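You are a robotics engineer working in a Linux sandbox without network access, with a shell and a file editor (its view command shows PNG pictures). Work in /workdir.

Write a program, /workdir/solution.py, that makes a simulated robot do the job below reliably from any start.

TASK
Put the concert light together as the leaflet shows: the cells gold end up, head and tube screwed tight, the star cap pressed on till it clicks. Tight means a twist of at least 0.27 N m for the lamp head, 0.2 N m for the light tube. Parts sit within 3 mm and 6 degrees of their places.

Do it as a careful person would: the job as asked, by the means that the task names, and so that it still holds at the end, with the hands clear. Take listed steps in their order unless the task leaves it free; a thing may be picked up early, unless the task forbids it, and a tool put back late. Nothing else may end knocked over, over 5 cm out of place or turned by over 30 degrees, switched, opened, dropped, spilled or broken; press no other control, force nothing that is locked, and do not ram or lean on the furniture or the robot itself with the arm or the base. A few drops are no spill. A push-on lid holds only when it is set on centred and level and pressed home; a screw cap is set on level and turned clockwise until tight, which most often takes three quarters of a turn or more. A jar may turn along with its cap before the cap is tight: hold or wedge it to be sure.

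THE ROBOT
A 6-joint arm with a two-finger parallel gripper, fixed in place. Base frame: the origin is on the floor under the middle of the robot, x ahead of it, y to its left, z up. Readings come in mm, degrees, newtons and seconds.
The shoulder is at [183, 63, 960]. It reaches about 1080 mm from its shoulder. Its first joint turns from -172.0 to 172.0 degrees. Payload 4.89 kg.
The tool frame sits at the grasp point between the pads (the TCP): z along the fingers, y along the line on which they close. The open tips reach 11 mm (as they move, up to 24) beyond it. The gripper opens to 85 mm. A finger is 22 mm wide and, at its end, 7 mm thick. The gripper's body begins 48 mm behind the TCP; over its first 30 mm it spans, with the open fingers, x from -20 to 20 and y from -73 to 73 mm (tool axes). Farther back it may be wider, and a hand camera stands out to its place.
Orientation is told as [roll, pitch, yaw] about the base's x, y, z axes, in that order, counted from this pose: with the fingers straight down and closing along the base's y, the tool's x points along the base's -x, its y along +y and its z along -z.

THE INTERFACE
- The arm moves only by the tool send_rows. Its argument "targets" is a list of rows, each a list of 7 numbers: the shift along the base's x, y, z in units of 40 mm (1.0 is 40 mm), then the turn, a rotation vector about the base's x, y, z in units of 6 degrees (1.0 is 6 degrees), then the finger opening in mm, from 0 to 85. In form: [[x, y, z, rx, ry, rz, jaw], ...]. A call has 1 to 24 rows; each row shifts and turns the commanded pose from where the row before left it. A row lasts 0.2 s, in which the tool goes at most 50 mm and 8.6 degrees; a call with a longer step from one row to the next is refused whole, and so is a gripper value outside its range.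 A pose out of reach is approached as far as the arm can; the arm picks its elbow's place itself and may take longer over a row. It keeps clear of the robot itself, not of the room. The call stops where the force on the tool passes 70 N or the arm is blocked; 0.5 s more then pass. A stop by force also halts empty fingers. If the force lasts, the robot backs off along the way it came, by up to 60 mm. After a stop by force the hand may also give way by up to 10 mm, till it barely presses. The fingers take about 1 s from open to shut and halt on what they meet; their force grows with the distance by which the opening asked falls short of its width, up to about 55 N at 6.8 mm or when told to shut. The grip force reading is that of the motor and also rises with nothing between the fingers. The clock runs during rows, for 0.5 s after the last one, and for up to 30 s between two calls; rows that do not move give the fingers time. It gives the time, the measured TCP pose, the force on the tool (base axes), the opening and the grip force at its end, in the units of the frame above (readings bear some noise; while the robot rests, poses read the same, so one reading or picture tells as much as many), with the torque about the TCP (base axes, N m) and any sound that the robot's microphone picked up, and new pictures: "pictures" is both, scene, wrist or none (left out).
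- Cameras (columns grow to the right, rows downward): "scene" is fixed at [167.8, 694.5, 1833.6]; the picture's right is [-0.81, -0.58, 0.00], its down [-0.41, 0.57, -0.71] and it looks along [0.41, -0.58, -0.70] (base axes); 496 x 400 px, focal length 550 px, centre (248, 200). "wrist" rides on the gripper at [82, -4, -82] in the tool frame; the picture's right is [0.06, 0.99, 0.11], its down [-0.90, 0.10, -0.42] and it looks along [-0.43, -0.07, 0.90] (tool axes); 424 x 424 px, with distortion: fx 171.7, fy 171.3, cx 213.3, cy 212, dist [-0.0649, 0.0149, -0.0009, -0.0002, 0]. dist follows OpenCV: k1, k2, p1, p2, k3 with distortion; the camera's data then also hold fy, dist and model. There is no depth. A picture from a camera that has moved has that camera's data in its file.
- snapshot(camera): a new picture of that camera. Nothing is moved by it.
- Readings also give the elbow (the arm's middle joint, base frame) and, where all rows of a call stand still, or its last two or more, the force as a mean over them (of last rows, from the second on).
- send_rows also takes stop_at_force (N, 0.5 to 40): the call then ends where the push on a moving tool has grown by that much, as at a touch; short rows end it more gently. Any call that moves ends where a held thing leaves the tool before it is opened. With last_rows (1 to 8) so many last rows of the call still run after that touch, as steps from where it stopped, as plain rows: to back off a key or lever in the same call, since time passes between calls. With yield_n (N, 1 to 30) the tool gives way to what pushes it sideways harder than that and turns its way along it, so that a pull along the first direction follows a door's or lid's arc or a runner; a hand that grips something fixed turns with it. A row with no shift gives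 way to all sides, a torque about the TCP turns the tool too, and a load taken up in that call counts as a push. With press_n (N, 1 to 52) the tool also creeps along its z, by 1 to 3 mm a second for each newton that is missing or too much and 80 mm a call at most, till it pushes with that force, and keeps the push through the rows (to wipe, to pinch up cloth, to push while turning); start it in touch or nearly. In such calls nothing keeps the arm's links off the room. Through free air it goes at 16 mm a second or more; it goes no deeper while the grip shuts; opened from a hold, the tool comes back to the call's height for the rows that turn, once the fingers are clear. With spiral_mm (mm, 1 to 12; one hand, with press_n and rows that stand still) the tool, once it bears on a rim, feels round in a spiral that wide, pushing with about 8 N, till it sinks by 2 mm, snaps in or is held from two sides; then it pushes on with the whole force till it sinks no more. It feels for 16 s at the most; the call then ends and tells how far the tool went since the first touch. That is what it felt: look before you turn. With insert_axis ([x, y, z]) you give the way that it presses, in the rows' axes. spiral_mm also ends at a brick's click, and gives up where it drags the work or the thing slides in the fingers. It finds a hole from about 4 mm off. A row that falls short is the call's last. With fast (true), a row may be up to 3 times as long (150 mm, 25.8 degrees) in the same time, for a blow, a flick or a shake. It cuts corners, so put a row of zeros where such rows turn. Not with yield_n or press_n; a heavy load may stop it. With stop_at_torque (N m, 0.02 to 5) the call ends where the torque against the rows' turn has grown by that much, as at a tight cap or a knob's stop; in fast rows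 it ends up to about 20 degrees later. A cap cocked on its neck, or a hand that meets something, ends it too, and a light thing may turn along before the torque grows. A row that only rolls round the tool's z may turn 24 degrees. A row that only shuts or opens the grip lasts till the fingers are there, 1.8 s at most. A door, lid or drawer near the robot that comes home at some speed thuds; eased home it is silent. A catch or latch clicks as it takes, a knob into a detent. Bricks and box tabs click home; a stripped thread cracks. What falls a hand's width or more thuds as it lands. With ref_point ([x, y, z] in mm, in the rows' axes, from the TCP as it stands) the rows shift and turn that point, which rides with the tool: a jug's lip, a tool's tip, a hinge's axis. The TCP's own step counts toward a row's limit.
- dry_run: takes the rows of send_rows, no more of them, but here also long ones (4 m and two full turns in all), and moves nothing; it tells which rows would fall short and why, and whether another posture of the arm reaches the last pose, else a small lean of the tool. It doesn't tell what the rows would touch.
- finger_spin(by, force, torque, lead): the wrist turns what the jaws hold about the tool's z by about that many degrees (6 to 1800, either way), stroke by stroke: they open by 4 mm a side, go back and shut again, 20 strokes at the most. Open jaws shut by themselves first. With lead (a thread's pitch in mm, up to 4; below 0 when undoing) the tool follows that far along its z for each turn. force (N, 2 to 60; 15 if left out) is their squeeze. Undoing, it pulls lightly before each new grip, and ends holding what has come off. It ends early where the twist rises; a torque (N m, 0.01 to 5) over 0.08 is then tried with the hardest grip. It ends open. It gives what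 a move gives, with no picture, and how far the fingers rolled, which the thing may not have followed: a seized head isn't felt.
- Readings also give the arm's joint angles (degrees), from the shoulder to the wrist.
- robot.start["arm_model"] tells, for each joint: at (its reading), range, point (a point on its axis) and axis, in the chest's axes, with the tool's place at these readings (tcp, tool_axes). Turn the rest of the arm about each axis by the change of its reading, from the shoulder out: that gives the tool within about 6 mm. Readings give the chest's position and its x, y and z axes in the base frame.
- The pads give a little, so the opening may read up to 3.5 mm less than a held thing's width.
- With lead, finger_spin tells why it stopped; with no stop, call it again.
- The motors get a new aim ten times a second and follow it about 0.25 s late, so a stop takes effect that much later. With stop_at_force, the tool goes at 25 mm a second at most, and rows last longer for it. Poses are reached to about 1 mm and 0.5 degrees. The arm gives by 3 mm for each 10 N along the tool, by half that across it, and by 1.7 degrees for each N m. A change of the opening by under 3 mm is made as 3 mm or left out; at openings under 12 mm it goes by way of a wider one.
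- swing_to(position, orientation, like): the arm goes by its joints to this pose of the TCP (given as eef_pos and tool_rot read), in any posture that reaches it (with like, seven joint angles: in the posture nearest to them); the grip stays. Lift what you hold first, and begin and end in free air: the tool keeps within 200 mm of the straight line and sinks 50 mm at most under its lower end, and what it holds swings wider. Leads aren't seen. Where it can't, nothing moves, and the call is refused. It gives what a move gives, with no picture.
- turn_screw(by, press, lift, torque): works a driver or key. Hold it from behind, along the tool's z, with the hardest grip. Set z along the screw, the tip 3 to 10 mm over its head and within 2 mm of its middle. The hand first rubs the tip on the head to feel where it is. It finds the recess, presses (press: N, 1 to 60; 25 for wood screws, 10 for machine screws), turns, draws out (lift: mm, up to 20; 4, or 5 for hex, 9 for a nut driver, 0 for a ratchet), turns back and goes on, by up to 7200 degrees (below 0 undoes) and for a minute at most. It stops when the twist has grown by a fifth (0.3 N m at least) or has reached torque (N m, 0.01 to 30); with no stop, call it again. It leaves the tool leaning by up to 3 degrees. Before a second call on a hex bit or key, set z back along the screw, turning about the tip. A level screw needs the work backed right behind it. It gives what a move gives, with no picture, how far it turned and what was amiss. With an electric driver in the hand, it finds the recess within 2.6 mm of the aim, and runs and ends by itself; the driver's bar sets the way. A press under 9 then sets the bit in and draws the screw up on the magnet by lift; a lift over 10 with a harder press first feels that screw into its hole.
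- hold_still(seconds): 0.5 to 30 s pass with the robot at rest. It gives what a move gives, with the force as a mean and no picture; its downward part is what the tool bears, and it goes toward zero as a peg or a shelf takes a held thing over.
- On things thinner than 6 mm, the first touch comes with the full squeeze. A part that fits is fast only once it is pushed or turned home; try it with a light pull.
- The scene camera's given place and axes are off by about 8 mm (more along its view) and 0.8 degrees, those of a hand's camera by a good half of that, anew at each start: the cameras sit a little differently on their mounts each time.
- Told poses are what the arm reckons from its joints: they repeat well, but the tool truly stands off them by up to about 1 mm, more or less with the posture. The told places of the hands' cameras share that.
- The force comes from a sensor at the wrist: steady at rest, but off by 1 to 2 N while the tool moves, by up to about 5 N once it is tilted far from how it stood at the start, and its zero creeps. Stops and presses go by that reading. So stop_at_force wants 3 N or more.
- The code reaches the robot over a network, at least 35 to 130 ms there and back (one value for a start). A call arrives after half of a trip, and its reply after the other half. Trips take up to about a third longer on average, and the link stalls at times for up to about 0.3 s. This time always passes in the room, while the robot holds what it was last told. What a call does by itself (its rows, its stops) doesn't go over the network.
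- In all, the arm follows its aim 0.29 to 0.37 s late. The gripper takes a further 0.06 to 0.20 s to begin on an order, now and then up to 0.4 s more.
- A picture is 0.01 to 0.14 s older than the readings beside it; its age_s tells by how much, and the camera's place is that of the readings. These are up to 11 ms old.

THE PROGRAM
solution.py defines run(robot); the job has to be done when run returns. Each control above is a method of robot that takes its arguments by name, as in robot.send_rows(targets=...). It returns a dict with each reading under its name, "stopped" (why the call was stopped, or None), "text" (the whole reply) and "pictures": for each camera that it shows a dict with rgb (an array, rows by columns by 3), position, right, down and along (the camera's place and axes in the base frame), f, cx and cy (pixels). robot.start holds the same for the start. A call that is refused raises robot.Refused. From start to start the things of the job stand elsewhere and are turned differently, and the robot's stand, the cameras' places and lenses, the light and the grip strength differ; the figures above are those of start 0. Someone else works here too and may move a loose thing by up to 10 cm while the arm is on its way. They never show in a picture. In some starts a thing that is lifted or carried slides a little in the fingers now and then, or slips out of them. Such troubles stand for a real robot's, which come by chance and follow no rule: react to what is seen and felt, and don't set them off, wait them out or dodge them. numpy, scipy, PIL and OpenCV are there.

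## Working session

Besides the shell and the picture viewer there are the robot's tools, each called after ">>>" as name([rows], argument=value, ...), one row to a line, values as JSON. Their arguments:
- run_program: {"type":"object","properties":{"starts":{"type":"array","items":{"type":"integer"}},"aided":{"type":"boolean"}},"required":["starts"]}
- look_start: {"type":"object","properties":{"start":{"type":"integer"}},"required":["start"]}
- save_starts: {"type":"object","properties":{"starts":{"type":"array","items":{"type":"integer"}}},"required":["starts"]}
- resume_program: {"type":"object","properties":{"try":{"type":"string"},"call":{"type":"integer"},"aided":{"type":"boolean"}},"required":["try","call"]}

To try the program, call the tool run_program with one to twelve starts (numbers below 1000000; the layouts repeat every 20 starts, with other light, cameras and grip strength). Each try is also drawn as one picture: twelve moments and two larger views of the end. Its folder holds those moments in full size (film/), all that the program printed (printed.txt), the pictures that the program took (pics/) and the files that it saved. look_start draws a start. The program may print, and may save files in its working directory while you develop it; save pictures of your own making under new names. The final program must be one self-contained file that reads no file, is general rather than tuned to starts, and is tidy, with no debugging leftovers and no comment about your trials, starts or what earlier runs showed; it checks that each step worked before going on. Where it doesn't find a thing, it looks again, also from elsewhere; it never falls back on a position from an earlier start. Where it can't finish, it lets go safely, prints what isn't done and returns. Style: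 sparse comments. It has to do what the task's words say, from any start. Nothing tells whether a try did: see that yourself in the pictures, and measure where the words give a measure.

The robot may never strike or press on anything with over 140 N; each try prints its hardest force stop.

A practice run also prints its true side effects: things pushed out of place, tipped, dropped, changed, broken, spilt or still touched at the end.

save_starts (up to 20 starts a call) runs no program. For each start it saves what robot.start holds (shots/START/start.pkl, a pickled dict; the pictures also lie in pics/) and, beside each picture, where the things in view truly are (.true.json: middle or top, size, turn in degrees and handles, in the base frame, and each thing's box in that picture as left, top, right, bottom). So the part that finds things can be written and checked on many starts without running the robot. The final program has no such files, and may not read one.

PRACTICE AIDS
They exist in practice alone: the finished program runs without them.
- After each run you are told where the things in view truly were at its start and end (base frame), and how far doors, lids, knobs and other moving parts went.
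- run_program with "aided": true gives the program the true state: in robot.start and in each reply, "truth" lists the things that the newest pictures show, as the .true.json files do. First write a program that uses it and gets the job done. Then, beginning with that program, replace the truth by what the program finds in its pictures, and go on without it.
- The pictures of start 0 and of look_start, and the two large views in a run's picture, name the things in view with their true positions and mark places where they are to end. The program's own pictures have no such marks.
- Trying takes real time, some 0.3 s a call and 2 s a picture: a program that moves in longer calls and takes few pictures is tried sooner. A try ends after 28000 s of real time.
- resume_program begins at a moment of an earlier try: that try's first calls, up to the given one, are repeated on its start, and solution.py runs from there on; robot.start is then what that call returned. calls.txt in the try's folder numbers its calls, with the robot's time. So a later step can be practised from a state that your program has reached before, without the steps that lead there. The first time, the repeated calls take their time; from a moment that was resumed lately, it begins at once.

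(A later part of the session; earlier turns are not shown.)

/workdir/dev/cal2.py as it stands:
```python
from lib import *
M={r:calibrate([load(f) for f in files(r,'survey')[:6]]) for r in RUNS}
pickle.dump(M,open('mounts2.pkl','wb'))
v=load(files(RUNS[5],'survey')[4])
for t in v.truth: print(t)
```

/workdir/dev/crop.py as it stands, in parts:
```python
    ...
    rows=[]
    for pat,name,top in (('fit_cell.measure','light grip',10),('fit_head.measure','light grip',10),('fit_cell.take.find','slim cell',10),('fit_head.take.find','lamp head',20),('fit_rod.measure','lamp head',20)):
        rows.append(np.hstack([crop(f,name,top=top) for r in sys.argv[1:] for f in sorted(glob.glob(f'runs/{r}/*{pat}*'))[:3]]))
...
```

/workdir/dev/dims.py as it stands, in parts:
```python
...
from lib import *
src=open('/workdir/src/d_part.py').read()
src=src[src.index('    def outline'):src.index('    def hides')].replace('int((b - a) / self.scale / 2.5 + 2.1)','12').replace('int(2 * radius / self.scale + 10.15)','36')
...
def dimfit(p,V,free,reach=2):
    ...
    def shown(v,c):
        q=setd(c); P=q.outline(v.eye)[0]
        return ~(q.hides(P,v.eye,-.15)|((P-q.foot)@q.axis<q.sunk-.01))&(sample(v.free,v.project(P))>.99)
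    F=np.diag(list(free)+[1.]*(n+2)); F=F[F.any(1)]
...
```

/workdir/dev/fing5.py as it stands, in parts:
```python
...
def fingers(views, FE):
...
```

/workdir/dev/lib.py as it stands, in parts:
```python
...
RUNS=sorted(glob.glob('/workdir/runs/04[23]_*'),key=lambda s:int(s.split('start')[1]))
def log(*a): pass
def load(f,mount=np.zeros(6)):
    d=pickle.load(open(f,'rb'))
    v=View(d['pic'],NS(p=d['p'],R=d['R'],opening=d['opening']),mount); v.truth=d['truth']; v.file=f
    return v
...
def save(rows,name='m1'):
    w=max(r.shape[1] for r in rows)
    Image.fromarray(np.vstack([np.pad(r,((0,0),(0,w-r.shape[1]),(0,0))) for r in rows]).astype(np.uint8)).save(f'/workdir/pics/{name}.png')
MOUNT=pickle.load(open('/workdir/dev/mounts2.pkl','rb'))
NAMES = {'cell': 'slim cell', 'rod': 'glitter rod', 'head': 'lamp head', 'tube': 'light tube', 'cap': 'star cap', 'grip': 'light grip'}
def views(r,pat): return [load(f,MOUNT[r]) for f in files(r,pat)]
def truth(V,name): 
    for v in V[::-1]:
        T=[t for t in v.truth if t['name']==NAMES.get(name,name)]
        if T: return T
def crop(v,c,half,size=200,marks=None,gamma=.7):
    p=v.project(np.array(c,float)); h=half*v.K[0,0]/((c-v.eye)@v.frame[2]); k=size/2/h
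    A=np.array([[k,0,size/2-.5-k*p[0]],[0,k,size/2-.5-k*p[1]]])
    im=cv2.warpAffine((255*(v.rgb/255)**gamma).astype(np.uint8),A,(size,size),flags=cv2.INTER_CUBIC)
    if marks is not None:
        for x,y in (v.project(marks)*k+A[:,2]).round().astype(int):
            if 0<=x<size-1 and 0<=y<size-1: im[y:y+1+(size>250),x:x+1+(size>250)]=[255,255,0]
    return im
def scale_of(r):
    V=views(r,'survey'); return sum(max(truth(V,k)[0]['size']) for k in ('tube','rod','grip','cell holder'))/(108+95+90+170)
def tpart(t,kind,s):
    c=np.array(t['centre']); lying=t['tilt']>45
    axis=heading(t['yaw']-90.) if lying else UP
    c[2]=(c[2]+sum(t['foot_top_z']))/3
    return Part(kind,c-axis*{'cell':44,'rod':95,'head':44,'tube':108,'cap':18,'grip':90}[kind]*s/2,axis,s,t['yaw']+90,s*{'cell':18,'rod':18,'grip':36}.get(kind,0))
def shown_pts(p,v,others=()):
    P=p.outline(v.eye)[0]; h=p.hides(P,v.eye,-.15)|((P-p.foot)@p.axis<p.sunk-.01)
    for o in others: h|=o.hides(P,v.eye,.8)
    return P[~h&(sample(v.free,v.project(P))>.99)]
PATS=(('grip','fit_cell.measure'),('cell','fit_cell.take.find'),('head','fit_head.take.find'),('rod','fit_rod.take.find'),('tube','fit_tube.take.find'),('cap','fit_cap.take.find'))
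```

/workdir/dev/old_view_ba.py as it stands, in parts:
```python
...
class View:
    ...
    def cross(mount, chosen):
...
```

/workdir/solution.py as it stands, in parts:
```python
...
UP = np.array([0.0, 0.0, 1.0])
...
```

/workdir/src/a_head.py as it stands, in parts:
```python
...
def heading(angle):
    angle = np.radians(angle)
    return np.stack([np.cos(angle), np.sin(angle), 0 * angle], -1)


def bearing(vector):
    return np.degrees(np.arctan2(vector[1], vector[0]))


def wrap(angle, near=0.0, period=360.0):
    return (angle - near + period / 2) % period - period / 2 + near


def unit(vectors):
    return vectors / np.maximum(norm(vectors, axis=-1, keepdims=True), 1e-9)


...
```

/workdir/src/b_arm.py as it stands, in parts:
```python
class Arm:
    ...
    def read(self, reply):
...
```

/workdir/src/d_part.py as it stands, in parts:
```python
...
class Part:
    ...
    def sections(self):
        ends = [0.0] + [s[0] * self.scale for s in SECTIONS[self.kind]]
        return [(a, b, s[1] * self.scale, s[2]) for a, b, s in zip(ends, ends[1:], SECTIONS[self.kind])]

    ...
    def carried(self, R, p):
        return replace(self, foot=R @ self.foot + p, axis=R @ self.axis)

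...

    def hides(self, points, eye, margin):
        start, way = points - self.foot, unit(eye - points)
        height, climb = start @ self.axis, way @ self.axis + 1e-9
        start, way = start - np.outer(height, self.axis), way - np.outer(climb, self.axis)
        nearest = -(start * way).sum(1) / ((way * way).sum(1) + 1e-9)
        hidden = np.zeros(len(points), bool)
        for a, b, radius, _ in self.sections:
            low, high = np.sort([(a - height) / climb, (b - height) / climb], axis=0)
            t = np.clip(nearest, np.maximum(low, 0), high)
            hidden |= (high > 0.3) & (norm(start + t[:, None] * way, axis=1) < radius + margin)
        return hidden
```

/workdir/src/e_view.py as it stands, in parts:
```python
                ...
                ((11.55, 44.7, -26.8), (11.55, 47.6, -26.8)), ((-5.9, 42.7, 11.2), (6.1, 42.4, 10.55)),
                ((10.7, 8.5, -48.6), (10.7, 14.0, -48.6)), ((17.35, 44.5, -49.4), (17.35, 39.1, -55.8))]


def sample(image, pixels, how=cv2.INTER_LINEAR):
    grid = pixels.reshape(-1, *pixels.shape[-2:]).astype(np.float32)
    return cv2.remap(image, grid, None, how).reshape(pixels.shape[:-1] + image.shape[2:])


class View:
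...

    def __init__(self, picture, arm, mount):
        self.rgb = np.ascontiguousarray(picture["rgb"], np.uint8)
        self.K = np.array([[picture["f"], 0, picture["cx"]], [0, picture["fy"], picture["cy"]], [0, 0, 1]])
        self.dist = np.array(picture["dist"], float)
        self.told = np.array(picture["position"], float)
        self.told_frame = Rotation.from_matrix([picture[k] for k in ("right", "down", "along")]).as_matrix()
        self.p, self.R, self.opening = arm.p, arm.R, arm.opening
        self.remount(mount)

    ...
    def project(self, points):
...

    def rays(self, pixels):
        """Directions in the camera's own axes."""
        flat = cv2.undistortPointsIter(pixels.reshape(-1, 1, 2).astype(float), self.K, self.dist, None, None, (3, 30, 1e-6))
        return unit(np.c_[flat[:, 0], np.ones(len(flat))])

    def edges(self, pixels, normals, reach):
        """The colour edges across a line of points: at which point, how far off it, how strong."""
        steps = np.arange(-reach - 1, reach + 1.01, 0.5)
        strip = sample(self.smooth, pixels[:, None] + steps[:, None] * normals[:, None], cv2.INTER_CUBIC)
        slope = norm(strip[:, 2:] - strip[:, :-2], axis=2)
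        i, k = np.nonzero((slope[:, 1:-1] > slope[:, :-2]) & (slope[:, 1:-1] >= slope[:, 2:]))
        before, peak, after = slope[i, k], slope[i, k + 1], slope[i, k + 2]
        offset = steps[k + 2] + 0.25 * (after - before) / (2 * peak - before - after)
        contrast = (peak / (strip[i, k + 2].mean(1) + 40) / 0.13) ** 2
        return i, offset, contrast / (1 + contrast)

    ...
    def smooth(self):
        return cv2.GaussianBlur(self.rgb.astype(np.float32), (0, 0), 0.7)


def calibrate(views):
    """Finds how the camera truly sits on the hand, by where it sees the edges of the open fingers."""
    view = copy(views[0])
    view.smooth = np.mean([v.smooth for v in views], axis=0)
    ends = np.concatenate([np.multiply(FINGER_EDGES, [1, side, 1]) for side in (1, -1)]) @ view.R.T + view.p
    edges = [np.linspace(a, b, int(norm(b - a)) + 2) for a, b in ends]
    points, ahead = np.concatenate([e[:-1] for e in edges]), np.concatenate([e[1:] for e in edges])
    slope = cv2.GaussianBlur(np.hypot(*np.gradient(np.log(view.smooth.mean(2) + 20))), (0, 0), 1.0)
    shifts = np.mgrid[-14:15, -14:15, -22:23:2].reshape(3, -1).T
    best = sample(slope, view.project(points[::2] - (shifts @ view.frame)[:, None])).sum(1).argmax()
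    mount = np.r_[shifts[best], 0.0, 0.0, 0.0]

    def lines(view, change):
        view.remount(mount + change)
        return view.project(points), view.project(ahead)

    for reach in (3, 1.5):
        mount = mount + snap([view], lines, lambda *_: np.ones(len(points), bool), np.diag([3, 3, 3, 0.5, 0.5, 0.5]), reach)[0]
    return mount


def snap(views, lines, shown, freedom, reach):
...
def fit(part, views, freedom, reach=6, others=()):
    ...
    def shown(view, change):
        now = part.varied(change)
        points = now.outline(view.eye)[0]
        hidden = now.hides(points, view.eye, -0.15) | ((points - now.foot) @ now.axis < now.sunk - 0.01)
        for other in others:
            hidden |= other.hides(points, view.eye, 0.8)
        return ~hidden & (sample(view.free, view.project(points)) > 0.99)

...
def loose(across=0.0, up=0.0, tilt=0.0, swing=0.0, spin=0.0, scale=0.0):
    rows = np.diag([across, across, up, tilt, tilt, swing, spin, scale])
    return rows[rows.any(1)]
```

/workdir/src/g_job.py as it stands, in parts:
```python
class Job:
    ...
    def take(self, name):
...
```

```bash
cd /workdir && python - <<'E'
s=open('src/d_part.py').read()
s=s.replace('"metal"','"grey"').replace('"white"','"grey"')
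a=s.index('    def hides(')
s=s[:a]+'''    def covers(self, points, eye, margin):
        """For each section, which of the points it hides from the eye."""
        start, way = points - self.foot, unit(eye - points)
        height, climb = start @ self.axis, way @ self.axis + 1e-9
        start, way = start - np.outer(height, self.axis), way - np.outer(climb, self.axis)
        nearest = -(start * way).sum(1) / ((way * way).sum(1) + 1e-9)
        hidden = []
        for a, b, radius, _ in self.sections:
            low, high = np.sort([(max(a, self.sunk) - height) / climb, (b - height) / climb], axis=0)
            t = np.clip(nearest, np.maximum(low, 0), high)
            hidden.append((b > self.sunk) & (high > 0.3) & (norm(start + t[:, None] * way, axis=1) < radius + margin))
        return np.array(hidden)

    def patches(self, eye):
        """Points across the part's picture and just round it, each with the section that shows there, or -1."""
        way = unit(self.middle - eye)
        across = unit(np.cross(way, self.axis))
        wide, long, step = self.radius + 6, self.radius + self.length / 2 + 6, np.sqrt(self.radius * self.length) / 8
        grid = np.mgrid[-wide:wide:step, -long:long:step].reshape(2, -1).T
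        points = self.middle + grid @ [across, np.cross(way, across)]
        behind = eye + 3 * (points - eye)
        inside = self.covers(behind, eye, -0.8)
        farness = [abs((a + b) / 2 - (eye - self.foot) @ self.axis) for a, b, _, _ in self.sections]
        section = np.where(inside.any(0), np.where(inside.T, farness, np.inf).argmin(1), -1)
        gap = cKDTree(grid[section >= 0]).query(grid)[0]
        kept = (gap == 0) | (abs(gap - 3 - step) <= step / 2)
        return points[kept], section[kept]


'''
open('src/d_part.py','w').write(s)
s=open('src/e_view.py').read()
s=s.replace("now.hides(points, view.eye, -0.15)","now.covers(points, view.eye, -0.15).any(0)").replace("other.hides(points, view.eye, 0.8)","other.covers(points, view.eye, 0.8).any(0)")
s=s.replace('''

def sample(''','''
# Middle and spread of each colour, as logarithms: red to blue, green to both, brightness to that of the table.
TONES = {"blue": ((-0.37, 0.03, 0.0), (0.09, 0.05, 0.5)), "wood": ((0.56, 0.1, 0.05), (0.18, 0.12, 0.45)),
         "pink": ((0.27, -0.33, 0.1), (0.12, 0.08, 0.5)), "purple": ((-0.25, -0.4, 0.1), (0.12, 0.1, 0.4)),
         "lilac": ((-0.03, -0.05, 0.55), (0.05, 0.025, 0.25)), "grey": ((0.03, 0.02, 0.25), (0.08, 0.03, 0.4)),
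         "black": ((-0.04, 0.0, -0.95), (0.14, 0.06, 0.35)), "green": ((0.3, 0.5, -0.6), (0.3, 0.13, 0.45)),
         "gold": ((1.35, 0.35, -0.25), (0.45, 0.16, 0.45))}


def sample(''',1).replace("-55.8))]\n\n#","-55.8))]\n#")
s=s.replace("def __init__(self, picture, arm, mount):","def __init__(self, picture, arm, mount, grey):").replace("self.p, self.R, self.opening = arm.p, arm.R, arm.opening","self.p, self.R, self.opening, self.grey = arm.p, arm.R, arm.opening, grey")
a=s.index("    def rays(");b=s.index("    def edges(")
s=s[:a]+'''    def clear(self, pixels):
        return sample(self.free, pixels) > 0.99

'''+s[b:]
s=s.replace("(sample(view.free, view.project(points)) > 0.99)","view.clear(view.project(points))")
s=s.replace('''(0, 0), 0.7)
''','''(0, 0), 0.7)

    @cached_property
    def colours(self):
        """For each colour, how likely each pixel is to have it."""
        red, green, blue = np.moveaxis(np.log((self.smooth + 2) / self.grey), -1, 0)
        tone = np.stack([red - blue, green - (red + blue) / 2, np.log(self.smooth.mean(2) + 2)], -1)
        bluish = (tone[..., 0] < -0.18) & (tone[..., 1] > -0.18) & (tone[..., 2] > 3.6) & (self.free > 0)
        table = np.median(np.r_[tone[bluish], [[-0.37, 0.03, 4.5]] * 500], axis=0)
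        middles = {name: np.add(middle, [0, 0, table[2]]) for name, (middle, _) in TONES.items()} | {"blue": table}
        likeness = np.array([(1 + (((tone - middles[k]) / TONES[k][1]) ** 2).sum(2) / 8) ** -5.5 for k in TONES], np.float32)
        return dict(zip(TONES, likeness / (likeness.sum(0) + 1e-3)))
''')
s=s.replace('''by where it sees the edges of the open fingers."""''','''and how it shows grey, by the open fingers."""''')
s=s.replace('''    return mount

''','''    strips = np.linspace([[11, 46.5, -23], [11, -46.5, -23]], [[11, 46.5, 4], [11, -46.5, 4]], 20) @ view.R.T + view.p
    return mount, np.median(sample(view.smooth, view.project(strips)), axis=0).mean(0)

''')
s+='''def likeness(part, views, shifts=np.zeros((1, 3)), others=()):
    """How well the pictures' colours agree with the part, at each shift of it."""
    total, count = 0.0, 1e-9
    for view in views:
        points, section = part.patches(view.eye)
        pixels = view.project(points + shifts[:, None])
        seen = view.clear(pixels)
        for other in others:
            seen &= ~other.covers(points, view.eye, 0.8).any(0)
        for k, (_, _, _, colour) in enumerate(part.sections):
            own = np.mean(section[section >= 0] == k) * (colour != "grey")
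            total += (sample(view.colours[colour], pixels) * seen) @ ((section == k) - 0.7 * own * (section < 0))
        count += (0.95 * seen + 0.05) @ (section >= 0)
    return total / count


'''
s=s.replace("likeness = np.array([(1 +","odds = np.array([(1 +").replace("likeness / (likeness.sum(0) + 1e-3)","odds / (odds.sum(0) + 1e-3)")
open('src/e_view.py','w').write(s)
E
cat > src/f_sight.py <<'E'
LOOKOUTS = [(440, -480), (460, -190), (480, 100), (730, 100), (730, -170), (680, -440)]
PLAN = np.moveaxis(np.mgrid[120:1300:3, -930:720:3, 0:1], 0, -1)[:, :, 0].astype(float)
# At scale 1: how high a part stands in its holder, and how deep.
HOLDERS = {"cell": (4.0, 18.0), "rod": (4.0, 18.0), "grip": (4.0, 36.0)}


def glow(views, colours, points):
    """How likely each picture shows one of the colours at the points, and whether it shows them at all."""
    pixels = [view.project(points) for view in views]
    seen = np.array([view.clear(at) for view, at in zip(views, pixels)])
    return seen * [sample(sum(view.colours[c] for c in colours), at) for view, at in zip(views, pixels)], seen


def largest(mask):
    labels = cv2.connectedComponents(cv2.morphologyEx(mask.astype(np.uint8), cv2.MORPH_OPEN, np.ones((15, 15))))[1]
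    return labels == 1 + np.bincount(labels.ravel(), minlength=2)[1:].argmax()


class Sight:
    """Finds the things in the pictures of the hand's camera."""

    def __init__(self, arm, room):
        self.arm, self.room = arm, room
        self.mount, self.grey, self.scale = np.zeros(6), None, 1.0
        self.parts = {}

    def find_table(self, views):
        """Only at the table's height do its edges and the leaflet's foot fall together in all pictures."""
        def sharpness(points):
            blue, seen = glow(views, ["blue"], points)
            slopes = np.nan_to_num(np.gradient(np.where(seen, blue, np.nan), axis=(1, 2)))
            count = np.maximum(seen.sum(0), 2)
            return (slopes.sum(1) ** 2 - (slopes ** 2).sum(1)).sum(0) / count / (count - 1)

        table = 740.0
        for step, plan in ((12, PLAN[::5, ::5]), (2, PLAN[::2, ::2])):
            table = max(table + step * np.arange(-6, 7), key=lambda z: sharpness(plan + UP * z).sum())
        plan = PLAN + UP * table
        blue = glow(views, ["blue"], plan)[0].max(0) > 0.5
        top = cv2.fillConvexPoly(np.zeros(blue.shape, np.uint8), cv2.convexHull(cv2.findNonZero(largest(blue) * np.uint8(1))), 1)
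        leaflet = largest(cv2.erode(top, np.ones((11, 11))) > blue)
        rim = (cv2.dilate(leaflet * np.uint8(1), np.ones((9, 9))) > 0) & (sharpness(plan) > 0.03)
        points, middle = plan[rim], plan[leaflet].mean(0)
        normals = heading(np.arange(0.0, 360.0))
        depths = (middle - points) @ normals.T
        votes = np.array([np.convolve(np.histogram(d, 300, (0, 600))[0], [1, 2, 2, 2, 1], "same") for d in depths.T])
        angle, depth = np.unravel_index(votes.argmax(), votes.shape)
        foot = points[abs(depths[:, angle] - 2 * depth - 1) < 6]
        along = np.cross(UP, normals[angle])
        left, right = np.percentile((foot - foot.mean(0)) @ along, [0, 100])
        rise = (right - left) * (0.459 * normals[angle] + 0.632 * UP)
        sheet = foot.mean(0) + np.linspace(left, right, 45)[:, None, None] * along + np.linspace(0, 1.03, 35)[:, None] * rise
        self.room.table, self.room.solids["leaflet"] = table, sheet.reshape(-1, 3)
        self.bare = top > leaflet

    def postures(self, kind):
        """The ways in which a part may rest, each as a list of parts with their middles over the origin."""
        lift, sunk = np.multiply(HOLDERS.get(kind, (0, 0)), self.scale)
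        part = Part(kind, UP * (self.room.table + lift), UP, self.scale, sunk=sunk)
        yield [part]
        if kind not in HOLDERS:
            yield [replace(part, foot=part.top, axis=-UP)]
        for floor in {0, lift + sunk} if kind != "grip" else ():
            middle = UP * (self.room.table + floor + part.radius)
            yield [Part(kind, middle - axis * part.length / 2, axis, self.scale) for axis in heading(np.arange(0.0, 360, 12))]

    def spot(self, kind, views, near=None, within=0):
        """The parts of a kind that the pictures show, each with its score, the best first."""
        area = self.bare if near is None else self.bare & (norm((PLAN - near)[..., :2], axis=2) < within)
        shifts = np.mgrid[-2:3, -2:3, 0:1].reshape(3, -1).T * (2.0 if kind in ("cell", "rod") else 4.0)
        guesses = []
        for models in self.postures(kind):
            marks = models[0].sections[:1] if kind == "cell" and models[0].lying or kind == "head" else models[0].sections[-1:]
            a, b, radius, colour = marks[0]
            mark = (max(a, models[0].sunk) + b) / 2
            odds, seen = glow(views, [colour], PLAN + UP * (models[0].foot[2] + mark * models[0].axis[2]))
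            share = odds.sum(0) / (seen.sum(0) + 0.5) * area
            count, labels = cv2.connectedComponents((share > 0.35).astype(np.uint8))
            mass = np.bincount(labels.ravel(), share.ravel() ** 3)[1:]
            for label in 1 + np.argsort(-mass)[:8 if kind == "cell" else 3]:
                centre = PLAN[labels == label].mean(0)
                parts = [replace(m, foot=centre + m.foot * UP - mark * m.axis * (1 - UP)) for m in models]
                scores = np.array([likeness(part, views, shifts) for part in parts])
                i, k = np.unravel_index(scores.argmax(), scores.shape)
                if scores[i, k] > 0.2:
                    guesses.append(parts[i].carried(np.eye(3), shifts[k]))
        found = []
        for guess in guesses:
            part, support = fit(guess, views, loose(across=3, up=1.5, swing=5 * guess.lying), 4)
            found.append((likeness(part, views)[0] + support, part))
        found.sort(key=lambda f: -f[0])
        return [(score, part) for k, (score, part) in enumerate(found)
                if all(norm((part.middle - other.middle)[:2]) > 1.5 * part.radius + 6 for _, other in found[:k])]


E
cd dev && python - <<'E'
s=open('lib.py').read()
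s=s.replace("def load(f,mount=np.zeros(6)):","def load(f,mount=np.zeros(6),grey=None):").replace("opening=d['opening']),mount)","opening=d['opening']),mount,grey)").replace("load(f,MOUNT[r])","load(f,*MOUNT[r])")
s=s.replace("p.hides(P,v.eye,-.15)","p.covers(P,v.eye,-.15).any(0)").replace("o.hides(P,v.eye,.8)","o.covers(P,v.eye,.8).any(0)")
open('lib.py','w').write(s)
E
OMP_NUM_THREADS=1 python cal2.py >/dev/null
cat > sur2.py <<'E'
from lib import *
from multiprocessing import Pool
def one(r):
    V=views(r,'survey')[:6]; S=Sight(None,NS(solids={})); t0=time.time(); S.find_table(V); s=scale_of(r)
    tz=truth(V,'cap')[0]['foot_top_z'][0]; L=truth(V,'leaflet'); P=S.room.solids['leaflet'].reshape(45,35,3)
    out=f'{r[-7:]} s {s:.2f} table {S.room.table-tz} t {time.time()-t0:.1f}'
    if L: out+=f" leaflet {P[:,:34].mean((0,1))-L[0]['centre']} W {norm(P[0,0]-P[-1,0])-L[0]['size'][0]:.0f} yaw {wrap(bearing(P[0,0]-P[-1,0])-L[0]['yaw'],0,180):.0f}"
    for k in NAMES:
        t0=time.time(); F=S.spot(k,V); T=[tpart(t,k,s) for t in max(([t for t in v.truth if t['name']==NAMES[k]] for v in V),key=len)]
        out+=f'\n   {k} {time.time()-t0:.1f}s'
        for sc,p in F[:len(T)+1]:
            t=min(T,key=lambda t:norm(t.middle-p.middle)); d=p.middle-t.middle
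            out+=f' | {sc:.2f} '+(f'{d.round(0)}'+('' if p.axis@t.axis>.98 else ' AXIS') if norm(d)<20 else 'other')
    return out
if __name__=='__main__':
    for o in Pool(2).imap(one,[RUNS[int(i)] for i in sys.argv[1:]] or RUNS): print(o,flush=True)
E
OMP_NUM_THREADS=1 python sur2.py 0 1 7 14 15 17
```

```text
_start0 s 1.00 table -2.0 t 0.9 leaflet [2.6  2.61 1.43] W 12 yaw 0
   cell 0.5s | 0.92 [-2. -3. -8.] | 0.87 [-3. -2. -8.] | 0.70 [-4. -3. -7.]
   rod 0.7s | 1.29 [-1.  0. -2.]
   head 1.1s | 1.22 [-1. -1. -8.] AXIS | 0.67 other
   tube 0.6s | 1.00 [ 1. -1. -2.]
   cap 1.2s | 1.23 [-1.  0. -2.] | 1.17 other
   grip 0.2s | 1.25 [-0. -0.  0.] | 0.53 other
_start1 s 0.99 table 5.0 t 0.9 leaflet [ 1.52 -1.58  9.23] W 13 yaw -0
   cell 0.3s | 1.15 [-0. -1.  1.] | 1.11 [ 0. -1.  1.] | 1.07 [-0. -0.  0.]
   rod 0.3s | 1.28 [ 0. -0.  0.]
   head 1.0s | 1.20 [-0. -0. -0.] | 0.68 other
   tube 0.7s | 1.09 [ 1. -2.  1.]
   cap 1.1s | 1.24 [-0. -0.  1.] | 1.11 other
   grip 0.2s | 1.42 [ 0. -0. -0.] | 0.82 other
_start7 s 0.99 table 4.0 t 0.7 leaflet [ 2.01 -3.31  6.58] W 11 yaw 1
   cell 0.3s | 0.94 [ 0. -3.  3.] | 0.89 [ 0. -5.  5.] | 0.82 [1. 3. 4.] | 0.43 other
   rod 0.7s | 1.20 [1. 1. 2.]
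   head 0.9s | 1.10 [ 1. -1. -1.] | 0.70 other
   tube 0.5s | 0.97 [ 1. -0. -2.]
   cap 0.9s | 1.32 [1. 1. 1.] | 1.02 other
   grip 0.2s | 1.29 [ 1. -0. -1.] | 0.66 other
start14 s 1.02 table 1.0 t 0.8 leaflet [0.98 1.77 4.23] W 10 yaw -0
   cell 0.6s | 1.07 [-1.  0. -0.] | 1.05 [-0. -1.  0.] | 0.93 [-1. -1.  1.]
   rod 0.6s | 1.22 [-1.  0. -0.]
   head 0.9s | 1.21 [-1.  0. -9.] AXIS | 0.63 other
   tube 0.7s | 1.23 [-1. -0. -1.]
   cap 1.0s | 1.41 [-1. -0. -1.] | 1.00 other
   grip 0.2s | 1.39 [-0. -0.  0.] | 0.57 other
start15 s 0.97 table 6.0 t 0.8 leaflet [-0.43  2.    5.9 ] W -2 yaw -0
   cell 0.4s | 1.04 [ 2. -0.  1.] | 0.99 [ 2. -0.  1.] | 0.95 [2. 0. 1.]
   rod 0.9s | 1.20 [2. 1. 1.]
   head 1.0s | 0.98 [2. 1. 3.] | 0.93 other
   tube 0.7s | 0.84 [ 0. -1. -2.] | 0.60 other
   cap 1.0s | 1.23 [2. 1. 2.] | 1.19 other
   grip 0.2s | 1.29 [ 2.  0. -0.] | 1.05 other
start17 s 1.03 table -1.0 t 0.7 leaflet [3.85 4.84 1.74] W 8 yaw 1
   cell 0.7s | 1.22 [-0.  1. -0.] | 1.20 [-1.  1. -1.] | 1.14 [-0.  1. -1.] | 0.40 other
   rod 0.3s | 1.30 [-1.  1. -2.]
   head 1.1s | 1.19 [-1.  1.  0.] | 0.71 other
   tube 0.4s | 0.96 [-1.  1. -1.]
   cap 1.1s | 1.41 [ 0.  1. -1.] | 1.14 other
   grip 0.2s | 1.36 [1. 1. 1.] | 0.57 other
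```

```bash
cd /workdir && python - <<'E'
s=open('src/f_sight.py').read()
s=s.replace("found.append((likeness(part, views)[0] + support, part))","found.append((likeness(part, views)[0] + support - ((part.foot - guess.foot)[2] / 14) ** 2, part))")
open('src/f_sight.py','w').write(s)
E
cd dev; cat > sc1.py <<'E'
from lib import *
D=[]
for r in RUNS:
    V=views(r,'survey')[:6]; s=scale_of(r); row=[]; zz=[]
    C=views(r,'fit_cell.measure')[:3]; K=views(r,'fit_cell.take.find')[:3]
    for k,W in (('tube',V),('rod',V),('head',V),('cap',V),('grip',V),('grip',C),('tube',V+C),('head',V+C)):
        t=tpart(truth(V,k)[0],k,s); p=replace(t,scale=1.0); p=p.carried(np.eye(3),(t.top-p.top) if not t.lying else t.middle-p.middle)
        for reach in (4,2): p,sup=fit(p,W,loose(3,3,0,4*p.lying,10*(k=='grip'),.04),reach)
        row.append(100*(p.scale-s)); zz.append(p.top[2]-t.top[2])
    T=sorted(max(([t for t in v.truth if t['name']=='slim cell'] for v in V),key=len),key=lambda t:t['centre'][1])
    c=[fit(tpart(t,'cell',s),K,loose(2,2),3)[0] for t in T]
    row.append(100*(norm((c[0].top-c[2].top)[:2])/80-s)); row.append(100*(norm(np.subtract(T[0]['centre'],T[2]['centre']))/80-s))
    print(r[-7:],round(s,3),np.array(row).round(1),np.array(zz).round(1)); D.append(row+zz)
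print(np.mean(D,0),'\n',np.std(D,0))
E
OMP_NUM_THREADS=1 python sc1.py
```

```text
_start0 1.002 [-12.1   1.7   0.3  -8.8  -6.7  -0.6  -0.1   0.2   0.1  -0.3] [ 0.7 -1.2  0.2 -0.3 -0.4 -0.1 -0.5 -0.1]
_start1 0.991 [-1.3 -3.4 -0.2 -3.6 -0.4  1.9 -0.5 -0.2  0.3  0.3] [-3.  -0.3 -0.4 -0.9 -0.2 -0.5 -0.7 -0.3]
_start2 0.957 [-0.6 -4.9  0.  -1.3 -4.9 -0.4 -0.8  0.   0.8  0.6] [-3.3 -1.2 -1.6 -3.4 -1.4 -0.9 -0.9 -1.6]
_start3 1.076 [-10.8  -1.8   0.4  -2.2  -6.4  -0.1  -0.3   0.5   0.5  -0.2] [ 0.2 -0.7 -0.1 -1.  -0.4 -0.5 -0.5 -1. ]
_start4 1.035 [-0.7  0.9 -0.3 -2.5 -2.3  1.7 -0.7  0.   0.8  0. ] [-0.7 -3.3 -1.2 -0.9 -0.3 -1.2 -0.7 -1.9]
_start5 1.015 [ -0.2  -7.8  -0.3  -8.5 -10.2  -1.    0.6   0.4  -0.4   0.3] [-4.8 -0.6  1.  -0.8 -0.9 -0.6 -3.4  0.3]
_start6 0.987 [-1.4 -7.4 -0.9 -2.7 -3.6  0.1 -1.3 -0.8 -0.8 -1.3] [-2.7 -0.7 -0.3 -1.2 -0.9 -1.3 -1.4 -0.2]
_start7 0.989 [-0.8 -6.7 -0.2 -2.3  0.4  0.8 -0.5 -0.4 -0.4 -0. ] [-1.8 -1.3 -1.2 -1.1 -0.4  0.4 -0.9 -0.6]
_start8 0.989 [ -1.3 -12.7  -0.3  -2.8  -2.2   0.1  -1.8  -0.6  -0.6  -1.1] [-5.6 -0.9 -0.4 -1.9 -0.9  0.4 -4.3  0.2]
_start9 0.965 [-0.8  0.5 -0.7 -3.1 -5.1 -0.7  0.1 -0.4 -0.3 -0.9] [-1.9 -4.  -1.5 -1.3 -1.6 -1.2 -2.4 -1.4]
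start10 0.944 [-1.3 -2.4 -0.5 -2.2 -3.1 -0.3 -1.5 -0.3 -0.3  0.2] [-2.3 -1.7 -0.7 -0.8 -1.  -0.9 -2.1 -0.9]
start11 0.965 [-0.3 -4.1  0.1 -2.4 -3.   0.2  0.1  0.1 -0.6  1. ] [-3.  -0.4 -1.9 -1.3 -0.1  0.5 -0.9 -1.9]
start12 1.0 [-0.7 -2.3  0.2 -2.9 -2.4 -0.3 -0.5 -0.1 -0.   0.5] [ 0.2 -1.6 -1.9 -2.9 -1.3 -0.5 -0.1 -1.1]
start13 0.933 [-0.8 -2.7 -0.3 -2.3 -1.9 -0.  -0.4 -0.7 -0.2  0.4] [-1.7 -1.  -0.8 -1.3 -0.4  0.4 -0.9  0.1]
start14 1.015 [-0.4 -5.1  0.  -2.8 -1.   1.3 -0.3  0.1 -0.   0.1] [-1.4 -0.9 -0.7 -1.5 -0.2 -0.2 -0.5 -0.5]
start15 0.965 [-0.7 -3.7 -0.4 -2.8 -0.8  1.2 -0.7 -0.4  0.  -0.4] [-3.7  0.2 -2.  -1.  -0.5  0.1 -0.6 -2. ]
start16 1.03 [-0.6 -5.4 -0.5 -3.1 -2.   1.3 -1.  -0.7 -0.9 -0.4] [-2.8  1.5 -0.4 -0.3  1.2  0.4 -1.9  0.6]
start17 1.03 [-0.2 -0.9 -0.5 -2.7 -2.1  1.  -0.5 -0.7 -0.6  0.1] [-1.  -0.5  0.4 -1.1  0.2  0.4 -0.4  0.7]
start18 1.03 [-0.6 -6.3  0.3 -2.5 -3.4  0.6 -0.4  0.2 -0.6 -0.1] [-2.  -0.1  0.3 -1.6 -0.4 -0.1 -1.   0.4]
start19 0.972 [-1.7 -3.4 -0.1 -3.5 -2.7  0.9 -0.2 -0.  -0.9 -0.9] [-1.6 -0.3 -1.2 -1.9 -0.2 -0.1 -0.2 -0.5]
[-1.87 -3.91 -0.2  -3.24 -3.18  0.38 -0.54 -0.19 -0.22 -0.12 -2.11 -0.96 -0.72 -1.33 -0.51 -0.27 -1.22 -0.59] 
 [3.22 3.3  0.33 1.86 2.41 0.81 0.54 0.38 0.5  0.58 1.58 1.13 0.82 0.74 0.59 0.59 1.06 0.83]
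```

```bash
cd /workdir/dev; cat > tw1.py <<'E'
from lib import *
rows=[]
for r in RUNS:
    s=scale_of(r); ims=[]; out=r[-7:]
    for k,pat,sl in (('grip','fit_cell.measure',slice(3,6)),('grip','fit_head.measure',slice(0,3)),('head','fit_rod.measure',slice(0,3)),('head','fit_tube.measure',slice(0,3)),('tube','fit_cap.measure',slice(0,3)),('cap','fit_cap.measure',slice(-3,None))):
        V=views(r,pat)[sl]
        if not V or truth(V,k) is None: continue
        t=tpart(truth(V,k)[0],k,s)
        if k=='cap' and t.foot[2]<800: continue
        others=[tpart(c,n,s) for n in (['cell'] if k=='grip' else ['rod'] if k=='head' else []) for c in truth(V,n) or [] if c['centre'][2]>805]
        others=[replace(o,sunk=31*s if k=='grip' else 10*s) for o in others]
        p=t
        for reach in (3,2): p,sup=fit(p,V,loose(2,2,.7,0,5*(k=='grip')),reach,others)
        out+=f' | {k} {(p.top-t.top).round(1)} {np.degrees(norm(p.axis[:2])):.1f} {sup:.2f} {likeness(p,V,others=others)[0]:.2f}'
        ims.append(crop(V[1],p.top,30,300,shown_pts(p,V[1],others)))
    print(out)
    if len(ims)>=5: rows.append(np.hstack(ims[:5]))
save(rows[:4])
E
OMP_NUM_THREADS=1 python tw1.py
```

```text
_start0 | grip [ 0.  -0.4 -0.1] 0.3 0.52 0.80 | grip [ 0.7 -0.4  0.3] 0.6 0.53 0.72 | head [-0.1  0.1  0.1] 0.4 0.54 0.64 | head [0.3 0.3 1.1] 0.5 0.47 0.66 | tube [ 0.3 -0.1  0.2] 0.2 0.52 0.11 | cap [ 0.2  0.  -0.8] 0.5 0.56 0.81
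_start1 | grip [ 0.   0.2 -0.2] 1.1 0.56 0.83 | grip [ 0.4 -0.2 -0.6] 0.7 0.56 0.77 | head [ 0.3  0.2 -0. ] 0.3 0.61 0.65 | head [ 0.4  0.2 -0. ] 0.4 0.56 0.66
_start2 | grip [ 0.  -0.2 -0.9] 1.1 0.48 0.79 | grip [ 0.2 -0.3 -0.3] 1.2 0.46 0.72 | head [-0.8 -0.4 -0.6] 0.5 0.47 0.62 | head [-0.6 -0.1  0.3] 0.3 0.47 0.63 | tube [-0.3 -0.7 -0.7] 0.3 0.51 0.21 | cap [-0.2 -0.6 -1.4] 0.4 0.46 0.79
_start3 | grip [ 0.8  0.5 -0.4] 0.3 0.47 0.81 | grip [ 0.5  0.2 -0. ] 0.6 0.48 0.72 | head [ 0.7  0.7 -0.4] 0.3 0.46 0.61 | head [-0.3  0.2  0.2] 0.4 0.42 0.62
_start4 | grip [ 0.1 -0.2 -1.4] 1.7 0.51 0.81 | grip [ 0.8 -0.4 -1.6] 1.9 0.50 0.66 | head [ 0.6  0.6 -1.3] 0.2 0.49 0.62 | head [-0.   0.5 -1.9] 0.2 0.49 0.64 | tube [-0.2  0.4 -1.5] 0.2 0.50 0.11 | cap [-0.2  0.4 -2. ] 0.9 0.58 0.80
_start5 | grip [ 0.5 -0.4 -0.8] 0.3 0.50 0.83 | grip [ 0.6  0.1 -0.2] 0.4 0.49 0.73 | head [ 0.3  0.2 -0.4] 0.8 0.49 0.60 | head [0.4 0.3 0.7] 0.6 0.45 0.63 | tube [ 0.3  0.2 -0.1] 0.0 0.47 0.12 | cap [ 0.4  0.2 -0.5] 0.3 0.53 0.79
_start6 | grip [-1.3 -0.3 -0.9] 0.7 0.53 0.78 | grip [-0.9 -0.4 -0.7] 0.8 0.54 0.70 | head [-0.7 -0.3 -0.6] 0.3 0.53 0.59 | head [-0.9 -0.   0.3] 0.2 0.47 0.65 | tube [-0.2 -0.3 -0.9] 0.1 0.48 0.06 | cap [-1.3 -0.2 -1.4] 0.6 0.53 0.81
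_start7 | grip [0.4 0.5 0.5] 0.9 0.57 0.71 | grip [ 0.8 -0.   0.2] 0.4 0.56 0.62 | head [-0.2  0.7  0.6] 0.2 0.59 0.50 | head [-0.   0.4  1.6] 0.3 0.56 0.63 | tube [0.1 0.3 0.7] 0.2 0.55 0.13 | cap [ 0.4  0.2 -0.4] 0.7 0.57 0.80
_start8 | grip [ 0.  -0.1  0.1] 0.3 0.60 0.81 | grip [ 0.3 -0.3  0.7] 0.2 0.59 0.78 | head [-0.  -0.4  0.4] 0.2 0.58 0.62 | head [ 0.2 -0.5  1.3] 0.5 0.57 0.67
_start9 | grip [-0.3  0.4 -1.3] 1.1 0.48 0.77
start10 | grip [ 0.1  0.3 -0.9] 0.2 0.50 0.77 | grip [ 0.4  0.3 -0.6] 0.5 0.53 0.67 | head [ 0.5  0.4 -0.4] 0.3 0.51 0.61 | head [0.7 0.4 0.3] 0.4 0.50 0.64 | tube [ 0.1 -0.1 -0.1] 0.3 0.53 0.21 | cap [-0.   0.  -0.9] 0.7 0.47 0.77
start11 | grip [ 0.4 -0.1  0.2] 0.3 0.58 0.79 | grip [ 1.  -0.2  0.3] 0.5 0.57 0.68 | head [ 0.3 -0.3  0.5] 0.4 0.56 0.55 | head [ 0.6 -0.2  0.8] 0.1 0.53 0.63
start12 | grip [ 0.  -0.9 -0.5] 0.6 0.54 0.77 | grip [-0.5 -0.9  0.1] 0.7 0.53 0.74 | head [-0.4 -0.1 -0.6] 0.3 0.57 0.58 | head [-0.4 -0.3  0.3] 0.3 0.53 0.66 | tube [-0.2 -1.  -0.2] 0.1 0.48 0.16 | cap [-0.2 -0.  -1. ] 0.7 0.55 0.78
start13 | grip [ 0.  -0.2  0.3] 0.1 0.58 0.79 | grip [ 0.6 -0.6  0.1] 0.4 0.54 0.68 | head [ 0.2 -0.   0.8] 0.0 0.57 0.62 | head [-0.3 -0.2  1.7] 0.6 0.55 0.68 | tube [ 0.2 -0.5  0.4] 0.0 0.59 0.21 | cap [-0.6 -0.7  0.4] 0.5 0.56 0.80
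start14 | grip [ 0.1  0.1 -0.2] 0.2 0.54 0.78 | grip [ 0.5  0.2 -0.3] 0.6 0.51 0.70 | head [-0.8 -0.2 -0. ] 0.2 0.58 0.63 | head [-0.5 -0.1 -0.2] 0.2 0.54 0.63 | tube [-0.5 -0.4 -0.2] 0.1 0.59 0.24 | cap [-0.3 -0.8 -0.7] 0.8 0.58 0.75
start15 | grip [ 0.9 -0.4  0.1] 0.2 0.58 0.68 | grip [ 1.1 -0.7  0.4] 0.1 0.57 0.60 | head [0.3 0.3 1.2] 0.1 0.56 0.54 | head [0.6 0.5 1.6] 0.2 0.54 0.60 | tube [0.4 0.4 0.8] 0.2 0.57 0.14 | cap [0.6 0.6 0.4] 0.2 0.54 0.80
start16 | grip [0.1 0.1 0.6] 0.3 0.58 0.83 | grip [0.4 0.2 1. ] 0.4 0.60 0.71 | head [0.  0.1 1.2] 0.1 0.60 0.60 | head [0.3 0.1 1.6] 0.4 0.58 0.64 | tube [ 0.3 -0.1  1. ] 0.2 0.60 0.11 | cap [ 0.6 -0.2  0.3] 0.8 0.58 0.79
start17 | grip [0.2 0.7 0.4] 0.1 0.61 0.78 | grip [0.4 0.4 0.5] 0.5 0.60 0.69 | head [0.2 0.2 0.4] 0.1 0.60 0.59 | head [ 0.4 -0.   0.8] 0.2 0.57 0.60 | tube [0.3 0.2 0.4] 0.2 0.55 0.07 | cap [ 0.3  0.1 -0.2] 1.0 0.56 0.80
start18 | grip [-0.5  0.1 -0.3] 0.4 0.49 0.84 | grip [-0.1  0.2  0.3] 0.6 0.52 0.77 | head [-0.3  0.  -0.1] 0.2 0.51 0.61 | head [-0.3 -0.1  0.6] 0.2 0.52 0.62 | tube [-0.3  0.6 -0.1] 0.1 0.52 0.07 | cap [-0.1  0.6 -0.8] 0.8 0.54 0.78
start19 | grip [-0.5  0.4 -0.2] 0.3 0.59 0.78 | grip [-0.2  0.   0.1] 0.5 0.58 0.71 | head [ 0.  -0.1  0.2] 0.4 0.59 0.62 | head [0.3 0.8 0.1] 0.6 0.56 0.61
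```

View /workdir/pics/m1.png

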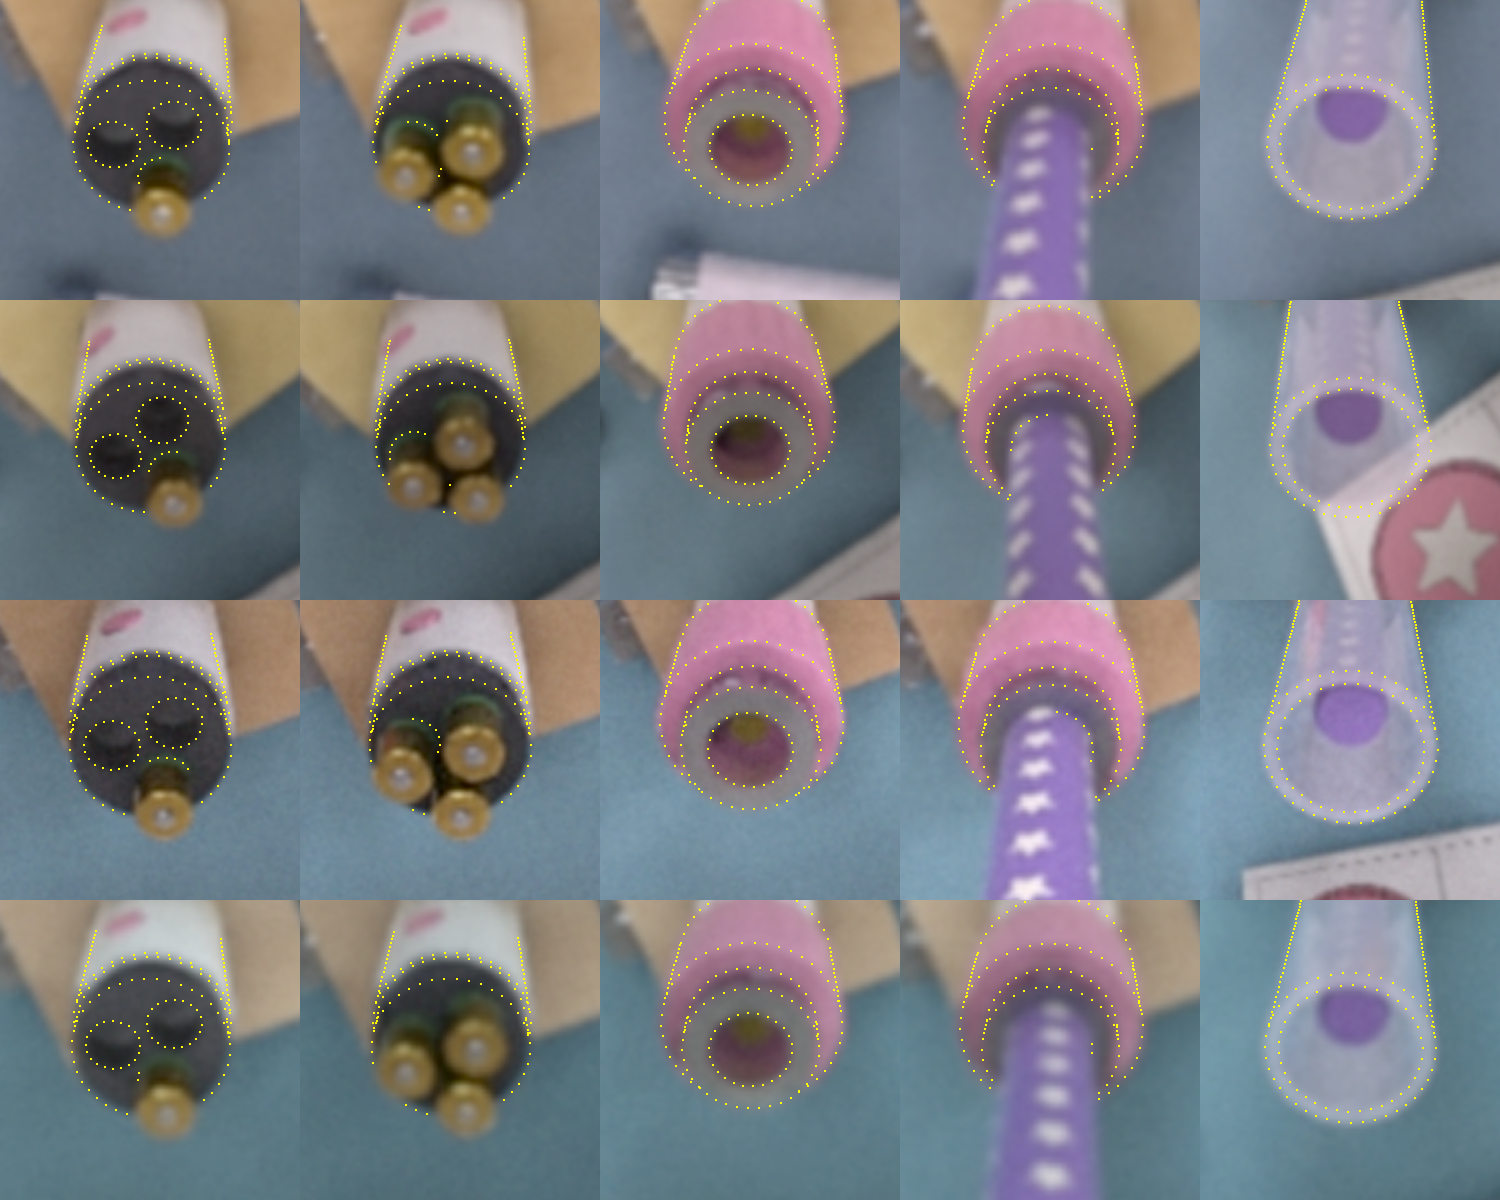

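```bash
cd /workdir/dev; OMP_NUM_THREADS=1 python dims.py | sed 's/np.float64//g'; python - <<'E'
s=open('/workdir/src/e_view.py').read()
s=s.replace('''        slope = norm(strip[:, 2:] - strip[:, :-2], axis=2)
''','''        slope = norm(strip[:, 2:] - strip[:, :-2], axis=2)
''').replace("strip = sample(self.smooth,","strip = sample(self.light,").replace("contrast = (peak / (strip[i, k + 2].mean(1) + 40) / 0.13) ** 2","level = np.sqrt(abs(strip[i, k + 2]).mean(1))\n        contrast = (peak / (level + 20) ** 2 / 0.26) ** 2")
s=s.replace('''    @cached_property
    def smooth(self):
        return cv2.GaussianBlur(self.rgb.astype(np.float32), (0, 0), 0.7)
''','''    @cached_property
    def smooth(self):
        return cv2.GaussianBlur(self.rgb.astype(np.float32), (0, 0), 0.7)

    @cached_property
    def light(self):
        return cv2.GaussianBlur(self.rgb.astype(np.float32) ** 2, (0, 0), 0.7)
''')
open('/tmp/e_lin.py','w').write(s)
E
cp ../src/e_view.py /tmp/e_gam.py; cp /tmp/e_lin.py ../src/e_view.py; echo LINEAR; OMP_NUM_THREADS=1 python dims.py | sed 's/np.float64//g'; cp /tmp/e_gam.py ../src/e_view.py
```

```text
LINEARTraceback (most recent call last):
  File "/workdir/dev/dims.py", line 4, in <module>
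    src=src[src.index('    def outline'):src.index('    def hides')].replace('int((b - a) / self.scale / 2.5 + 2.1)','12').replace('int(2 * radius / self.scale + 10.15)','36')
                                         ~~~~~~~~~^^^^^^^^^^^^^^^^^
ValueError: substring not found
Traceback (most recent call last):
  File "/workdir/dev/dims.py", line 4, in <module>
    src=src[src.index('    def outline'):src.index('    def hides')].replace('int((b - a) / self.scale / 2.5 + 2.1)','12').replace('int(2 * radius / self.scale + 10.15)','36')
                                         ~~~~~~~~~^^^^^^^^^^^^^^^^^
ValueError: substring not found
```

```bash
cd /workdir/dev; sed -i "s/def hides/def covers/; s/q.hides(P,v.eye,-.15)/q.covers(P,v.eye,-.15).any(0)/" dims.py; OMP_NUM_THREADS=1 python dims.py | sed 's/np.float64//g'; cp /tmp/e_lin.py ../src/e_view.py; echo LINEAR; OMP_NUM_THREADS=1 python dims.py | sed 's/np.float64//g'; cp /tmp/e_gam.py ../src/e_view.py
```

```text
grip [((79.6), (16.5), 'grey'), ((90.0), (15.6), 'black')] (3, (7.5), (5.35)) 
 [-0.1   0.04  0.    0.    0.    0.    0.14  0.    0.01 -0.17 -0.27  0.    0.01 -0.04  0.63] 
 [0.39 0.43 0.   0.   0.   0.   0.38 0.   0.86 0.42 0.61 0.16 0.05 0.11 0.03]
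cell [((32.7), (5.05), 'green'), ((43.0), (5.05), 'gold')] None 
 [ 0.01 -0.21  0.    0.    0.    0.    0.    0.   -0.02 -0.17 -0.23 -0.04  0.    0.    0.54] 
 [0.48 0.41 0.   0.   0.   0.   0.   0.   0.8  0.13 0.77 0.18 0.   0.   0.05]
head [((34.0), (18.85), 'pink'), ((44.0), (13.5), 'grey')] (1, (0.0), (8.2)) 
 [-0.35  0.01  0.    0.    0.    0.    0.    0.   -0.07  0.01 -0.19 -0.03  0.   -0.04  0.59] 
 [0.63 0.42 0.   0.   0.   0.   0.   0.   0.71 0.13 0.59 0.08 0.   0.08 0.03]
rod [((95.0), (7.7), 'purple')] None 
 [ 0.03  0.2   0.    0.    0.    0.    0.    0.   -0.29 -0.79  0.    0.    0.43] 
 [0.54 0.45 0.   0.   0.   0.   0.   0.   0.9  0.47 0.   0.   0.04]
tube [((16.2), (16.8), 'grey'), ((108.0), (16.8), 'lilac')] (1, (0.0), (14.2)) 
 [ 0.19 -0.1  -0.21  0.    0.    0.28  0.    0.    0.13  0.37 -0.09 -0.01  0.    0.    0.52] 
 [0.54 0.53 0.59 0.   0.   0.47 0.   0.   0.19 0.55 0.53 0.25 0.   1.25 0.04]
cap [((6.2), (13.3), 'pink'), ((17.5), (16.7), 'pink')] None 
 [-0.09 -0.01  0.    0.    0.    0.    0.    0.    0.02 -0.2  -0.21 -0.04  0.    0.    0.67] 
 [0.66 0.41 0.   0.   0.   0.   0.   0.   0.71 0.56 0.72 0.11 0.   0.   0.03]
LINEAR
grip [((79.6), (16.5), 'grey'), ((90.0), (15.6), 'black')] (3, (7.5), (5.35)) 
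 [-0.09  0.04  0.    0.    0.    0.    0.09  0.   -0.91 -0.08 -0.21  0.14  0.02  0.13  0.6 ] 
 [0.39 0.44 0.   0.   0.   0.   0.38 0.   0.84 0.27 0.6  0.15 0.05 0.06 0.04]
cell [((32.7), (5.05), 'green'), ((43.0), (5.05), 'gold')] None 
 [-0.01 -0.19  0.    0.    0.    0.    0.    0.    0.23  0.09 -0.26  0.04  0.    0.    0.49] 
 [0.47 0.42 0.   0.   0.   0.   0.   0.   0.79 0.15 0.8  0.2  0.   0.   0.05]
head [((34.0), (18.85), 'pink'), ((44.0), (13.5), 'grey')] (1, (0.0), (8.2)) 
 [-0.35  0.01  0.    0.    0.    0.    0.    0.   -0.09 -0.12 -0.18 -0.07  0.    0.1   0.58] 
 [0.63 0.42 0.   0.   0.   0.   0.   0.   0.68 0.09 0.59 0.07 0.   0.04 0.03]
rod [((95.0), (7.7), 'purple')] None 
 [ 0.14  0.22  0.    0.    0.    0.    0.    0.   -0.21 -0.78  0.    0.    0.41] 
 [0.56 0.48 0.   0.   0.   0.   0.   0.   0.82 0.42 0.   0.   0.04]
tube [((16.2), (16.8), 'grey'), ((108.0), (16.8), 'lilac')] (1, (0.0), (14.2)) 
 [ 0.02 -0.15 -0.04  0.    0.    0.26  0.    0.    0.2   0.29 -0.14 -0.07  0.    0.    0.5 ] 
 [0.6  0.5  0.55 0.   0.   0.47 0.   0.   0.15 0.73 0.48 0.39 0.   1.19 0.05]
cap [((6.2), (13.3), 'pink'), ((17.5), (16.7), 'pink')] None 
 [-0.16  0.02  0.    0.    0.    0.    0.    0.   -0.03 -0.37 -0.23 -0.27  0.    0.    0.65] 
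 [0.65 0.41 0.   0.   0.   0.   0.   0.   0.68 0.57 0.75 0.12 0.   0.   0.03]
```

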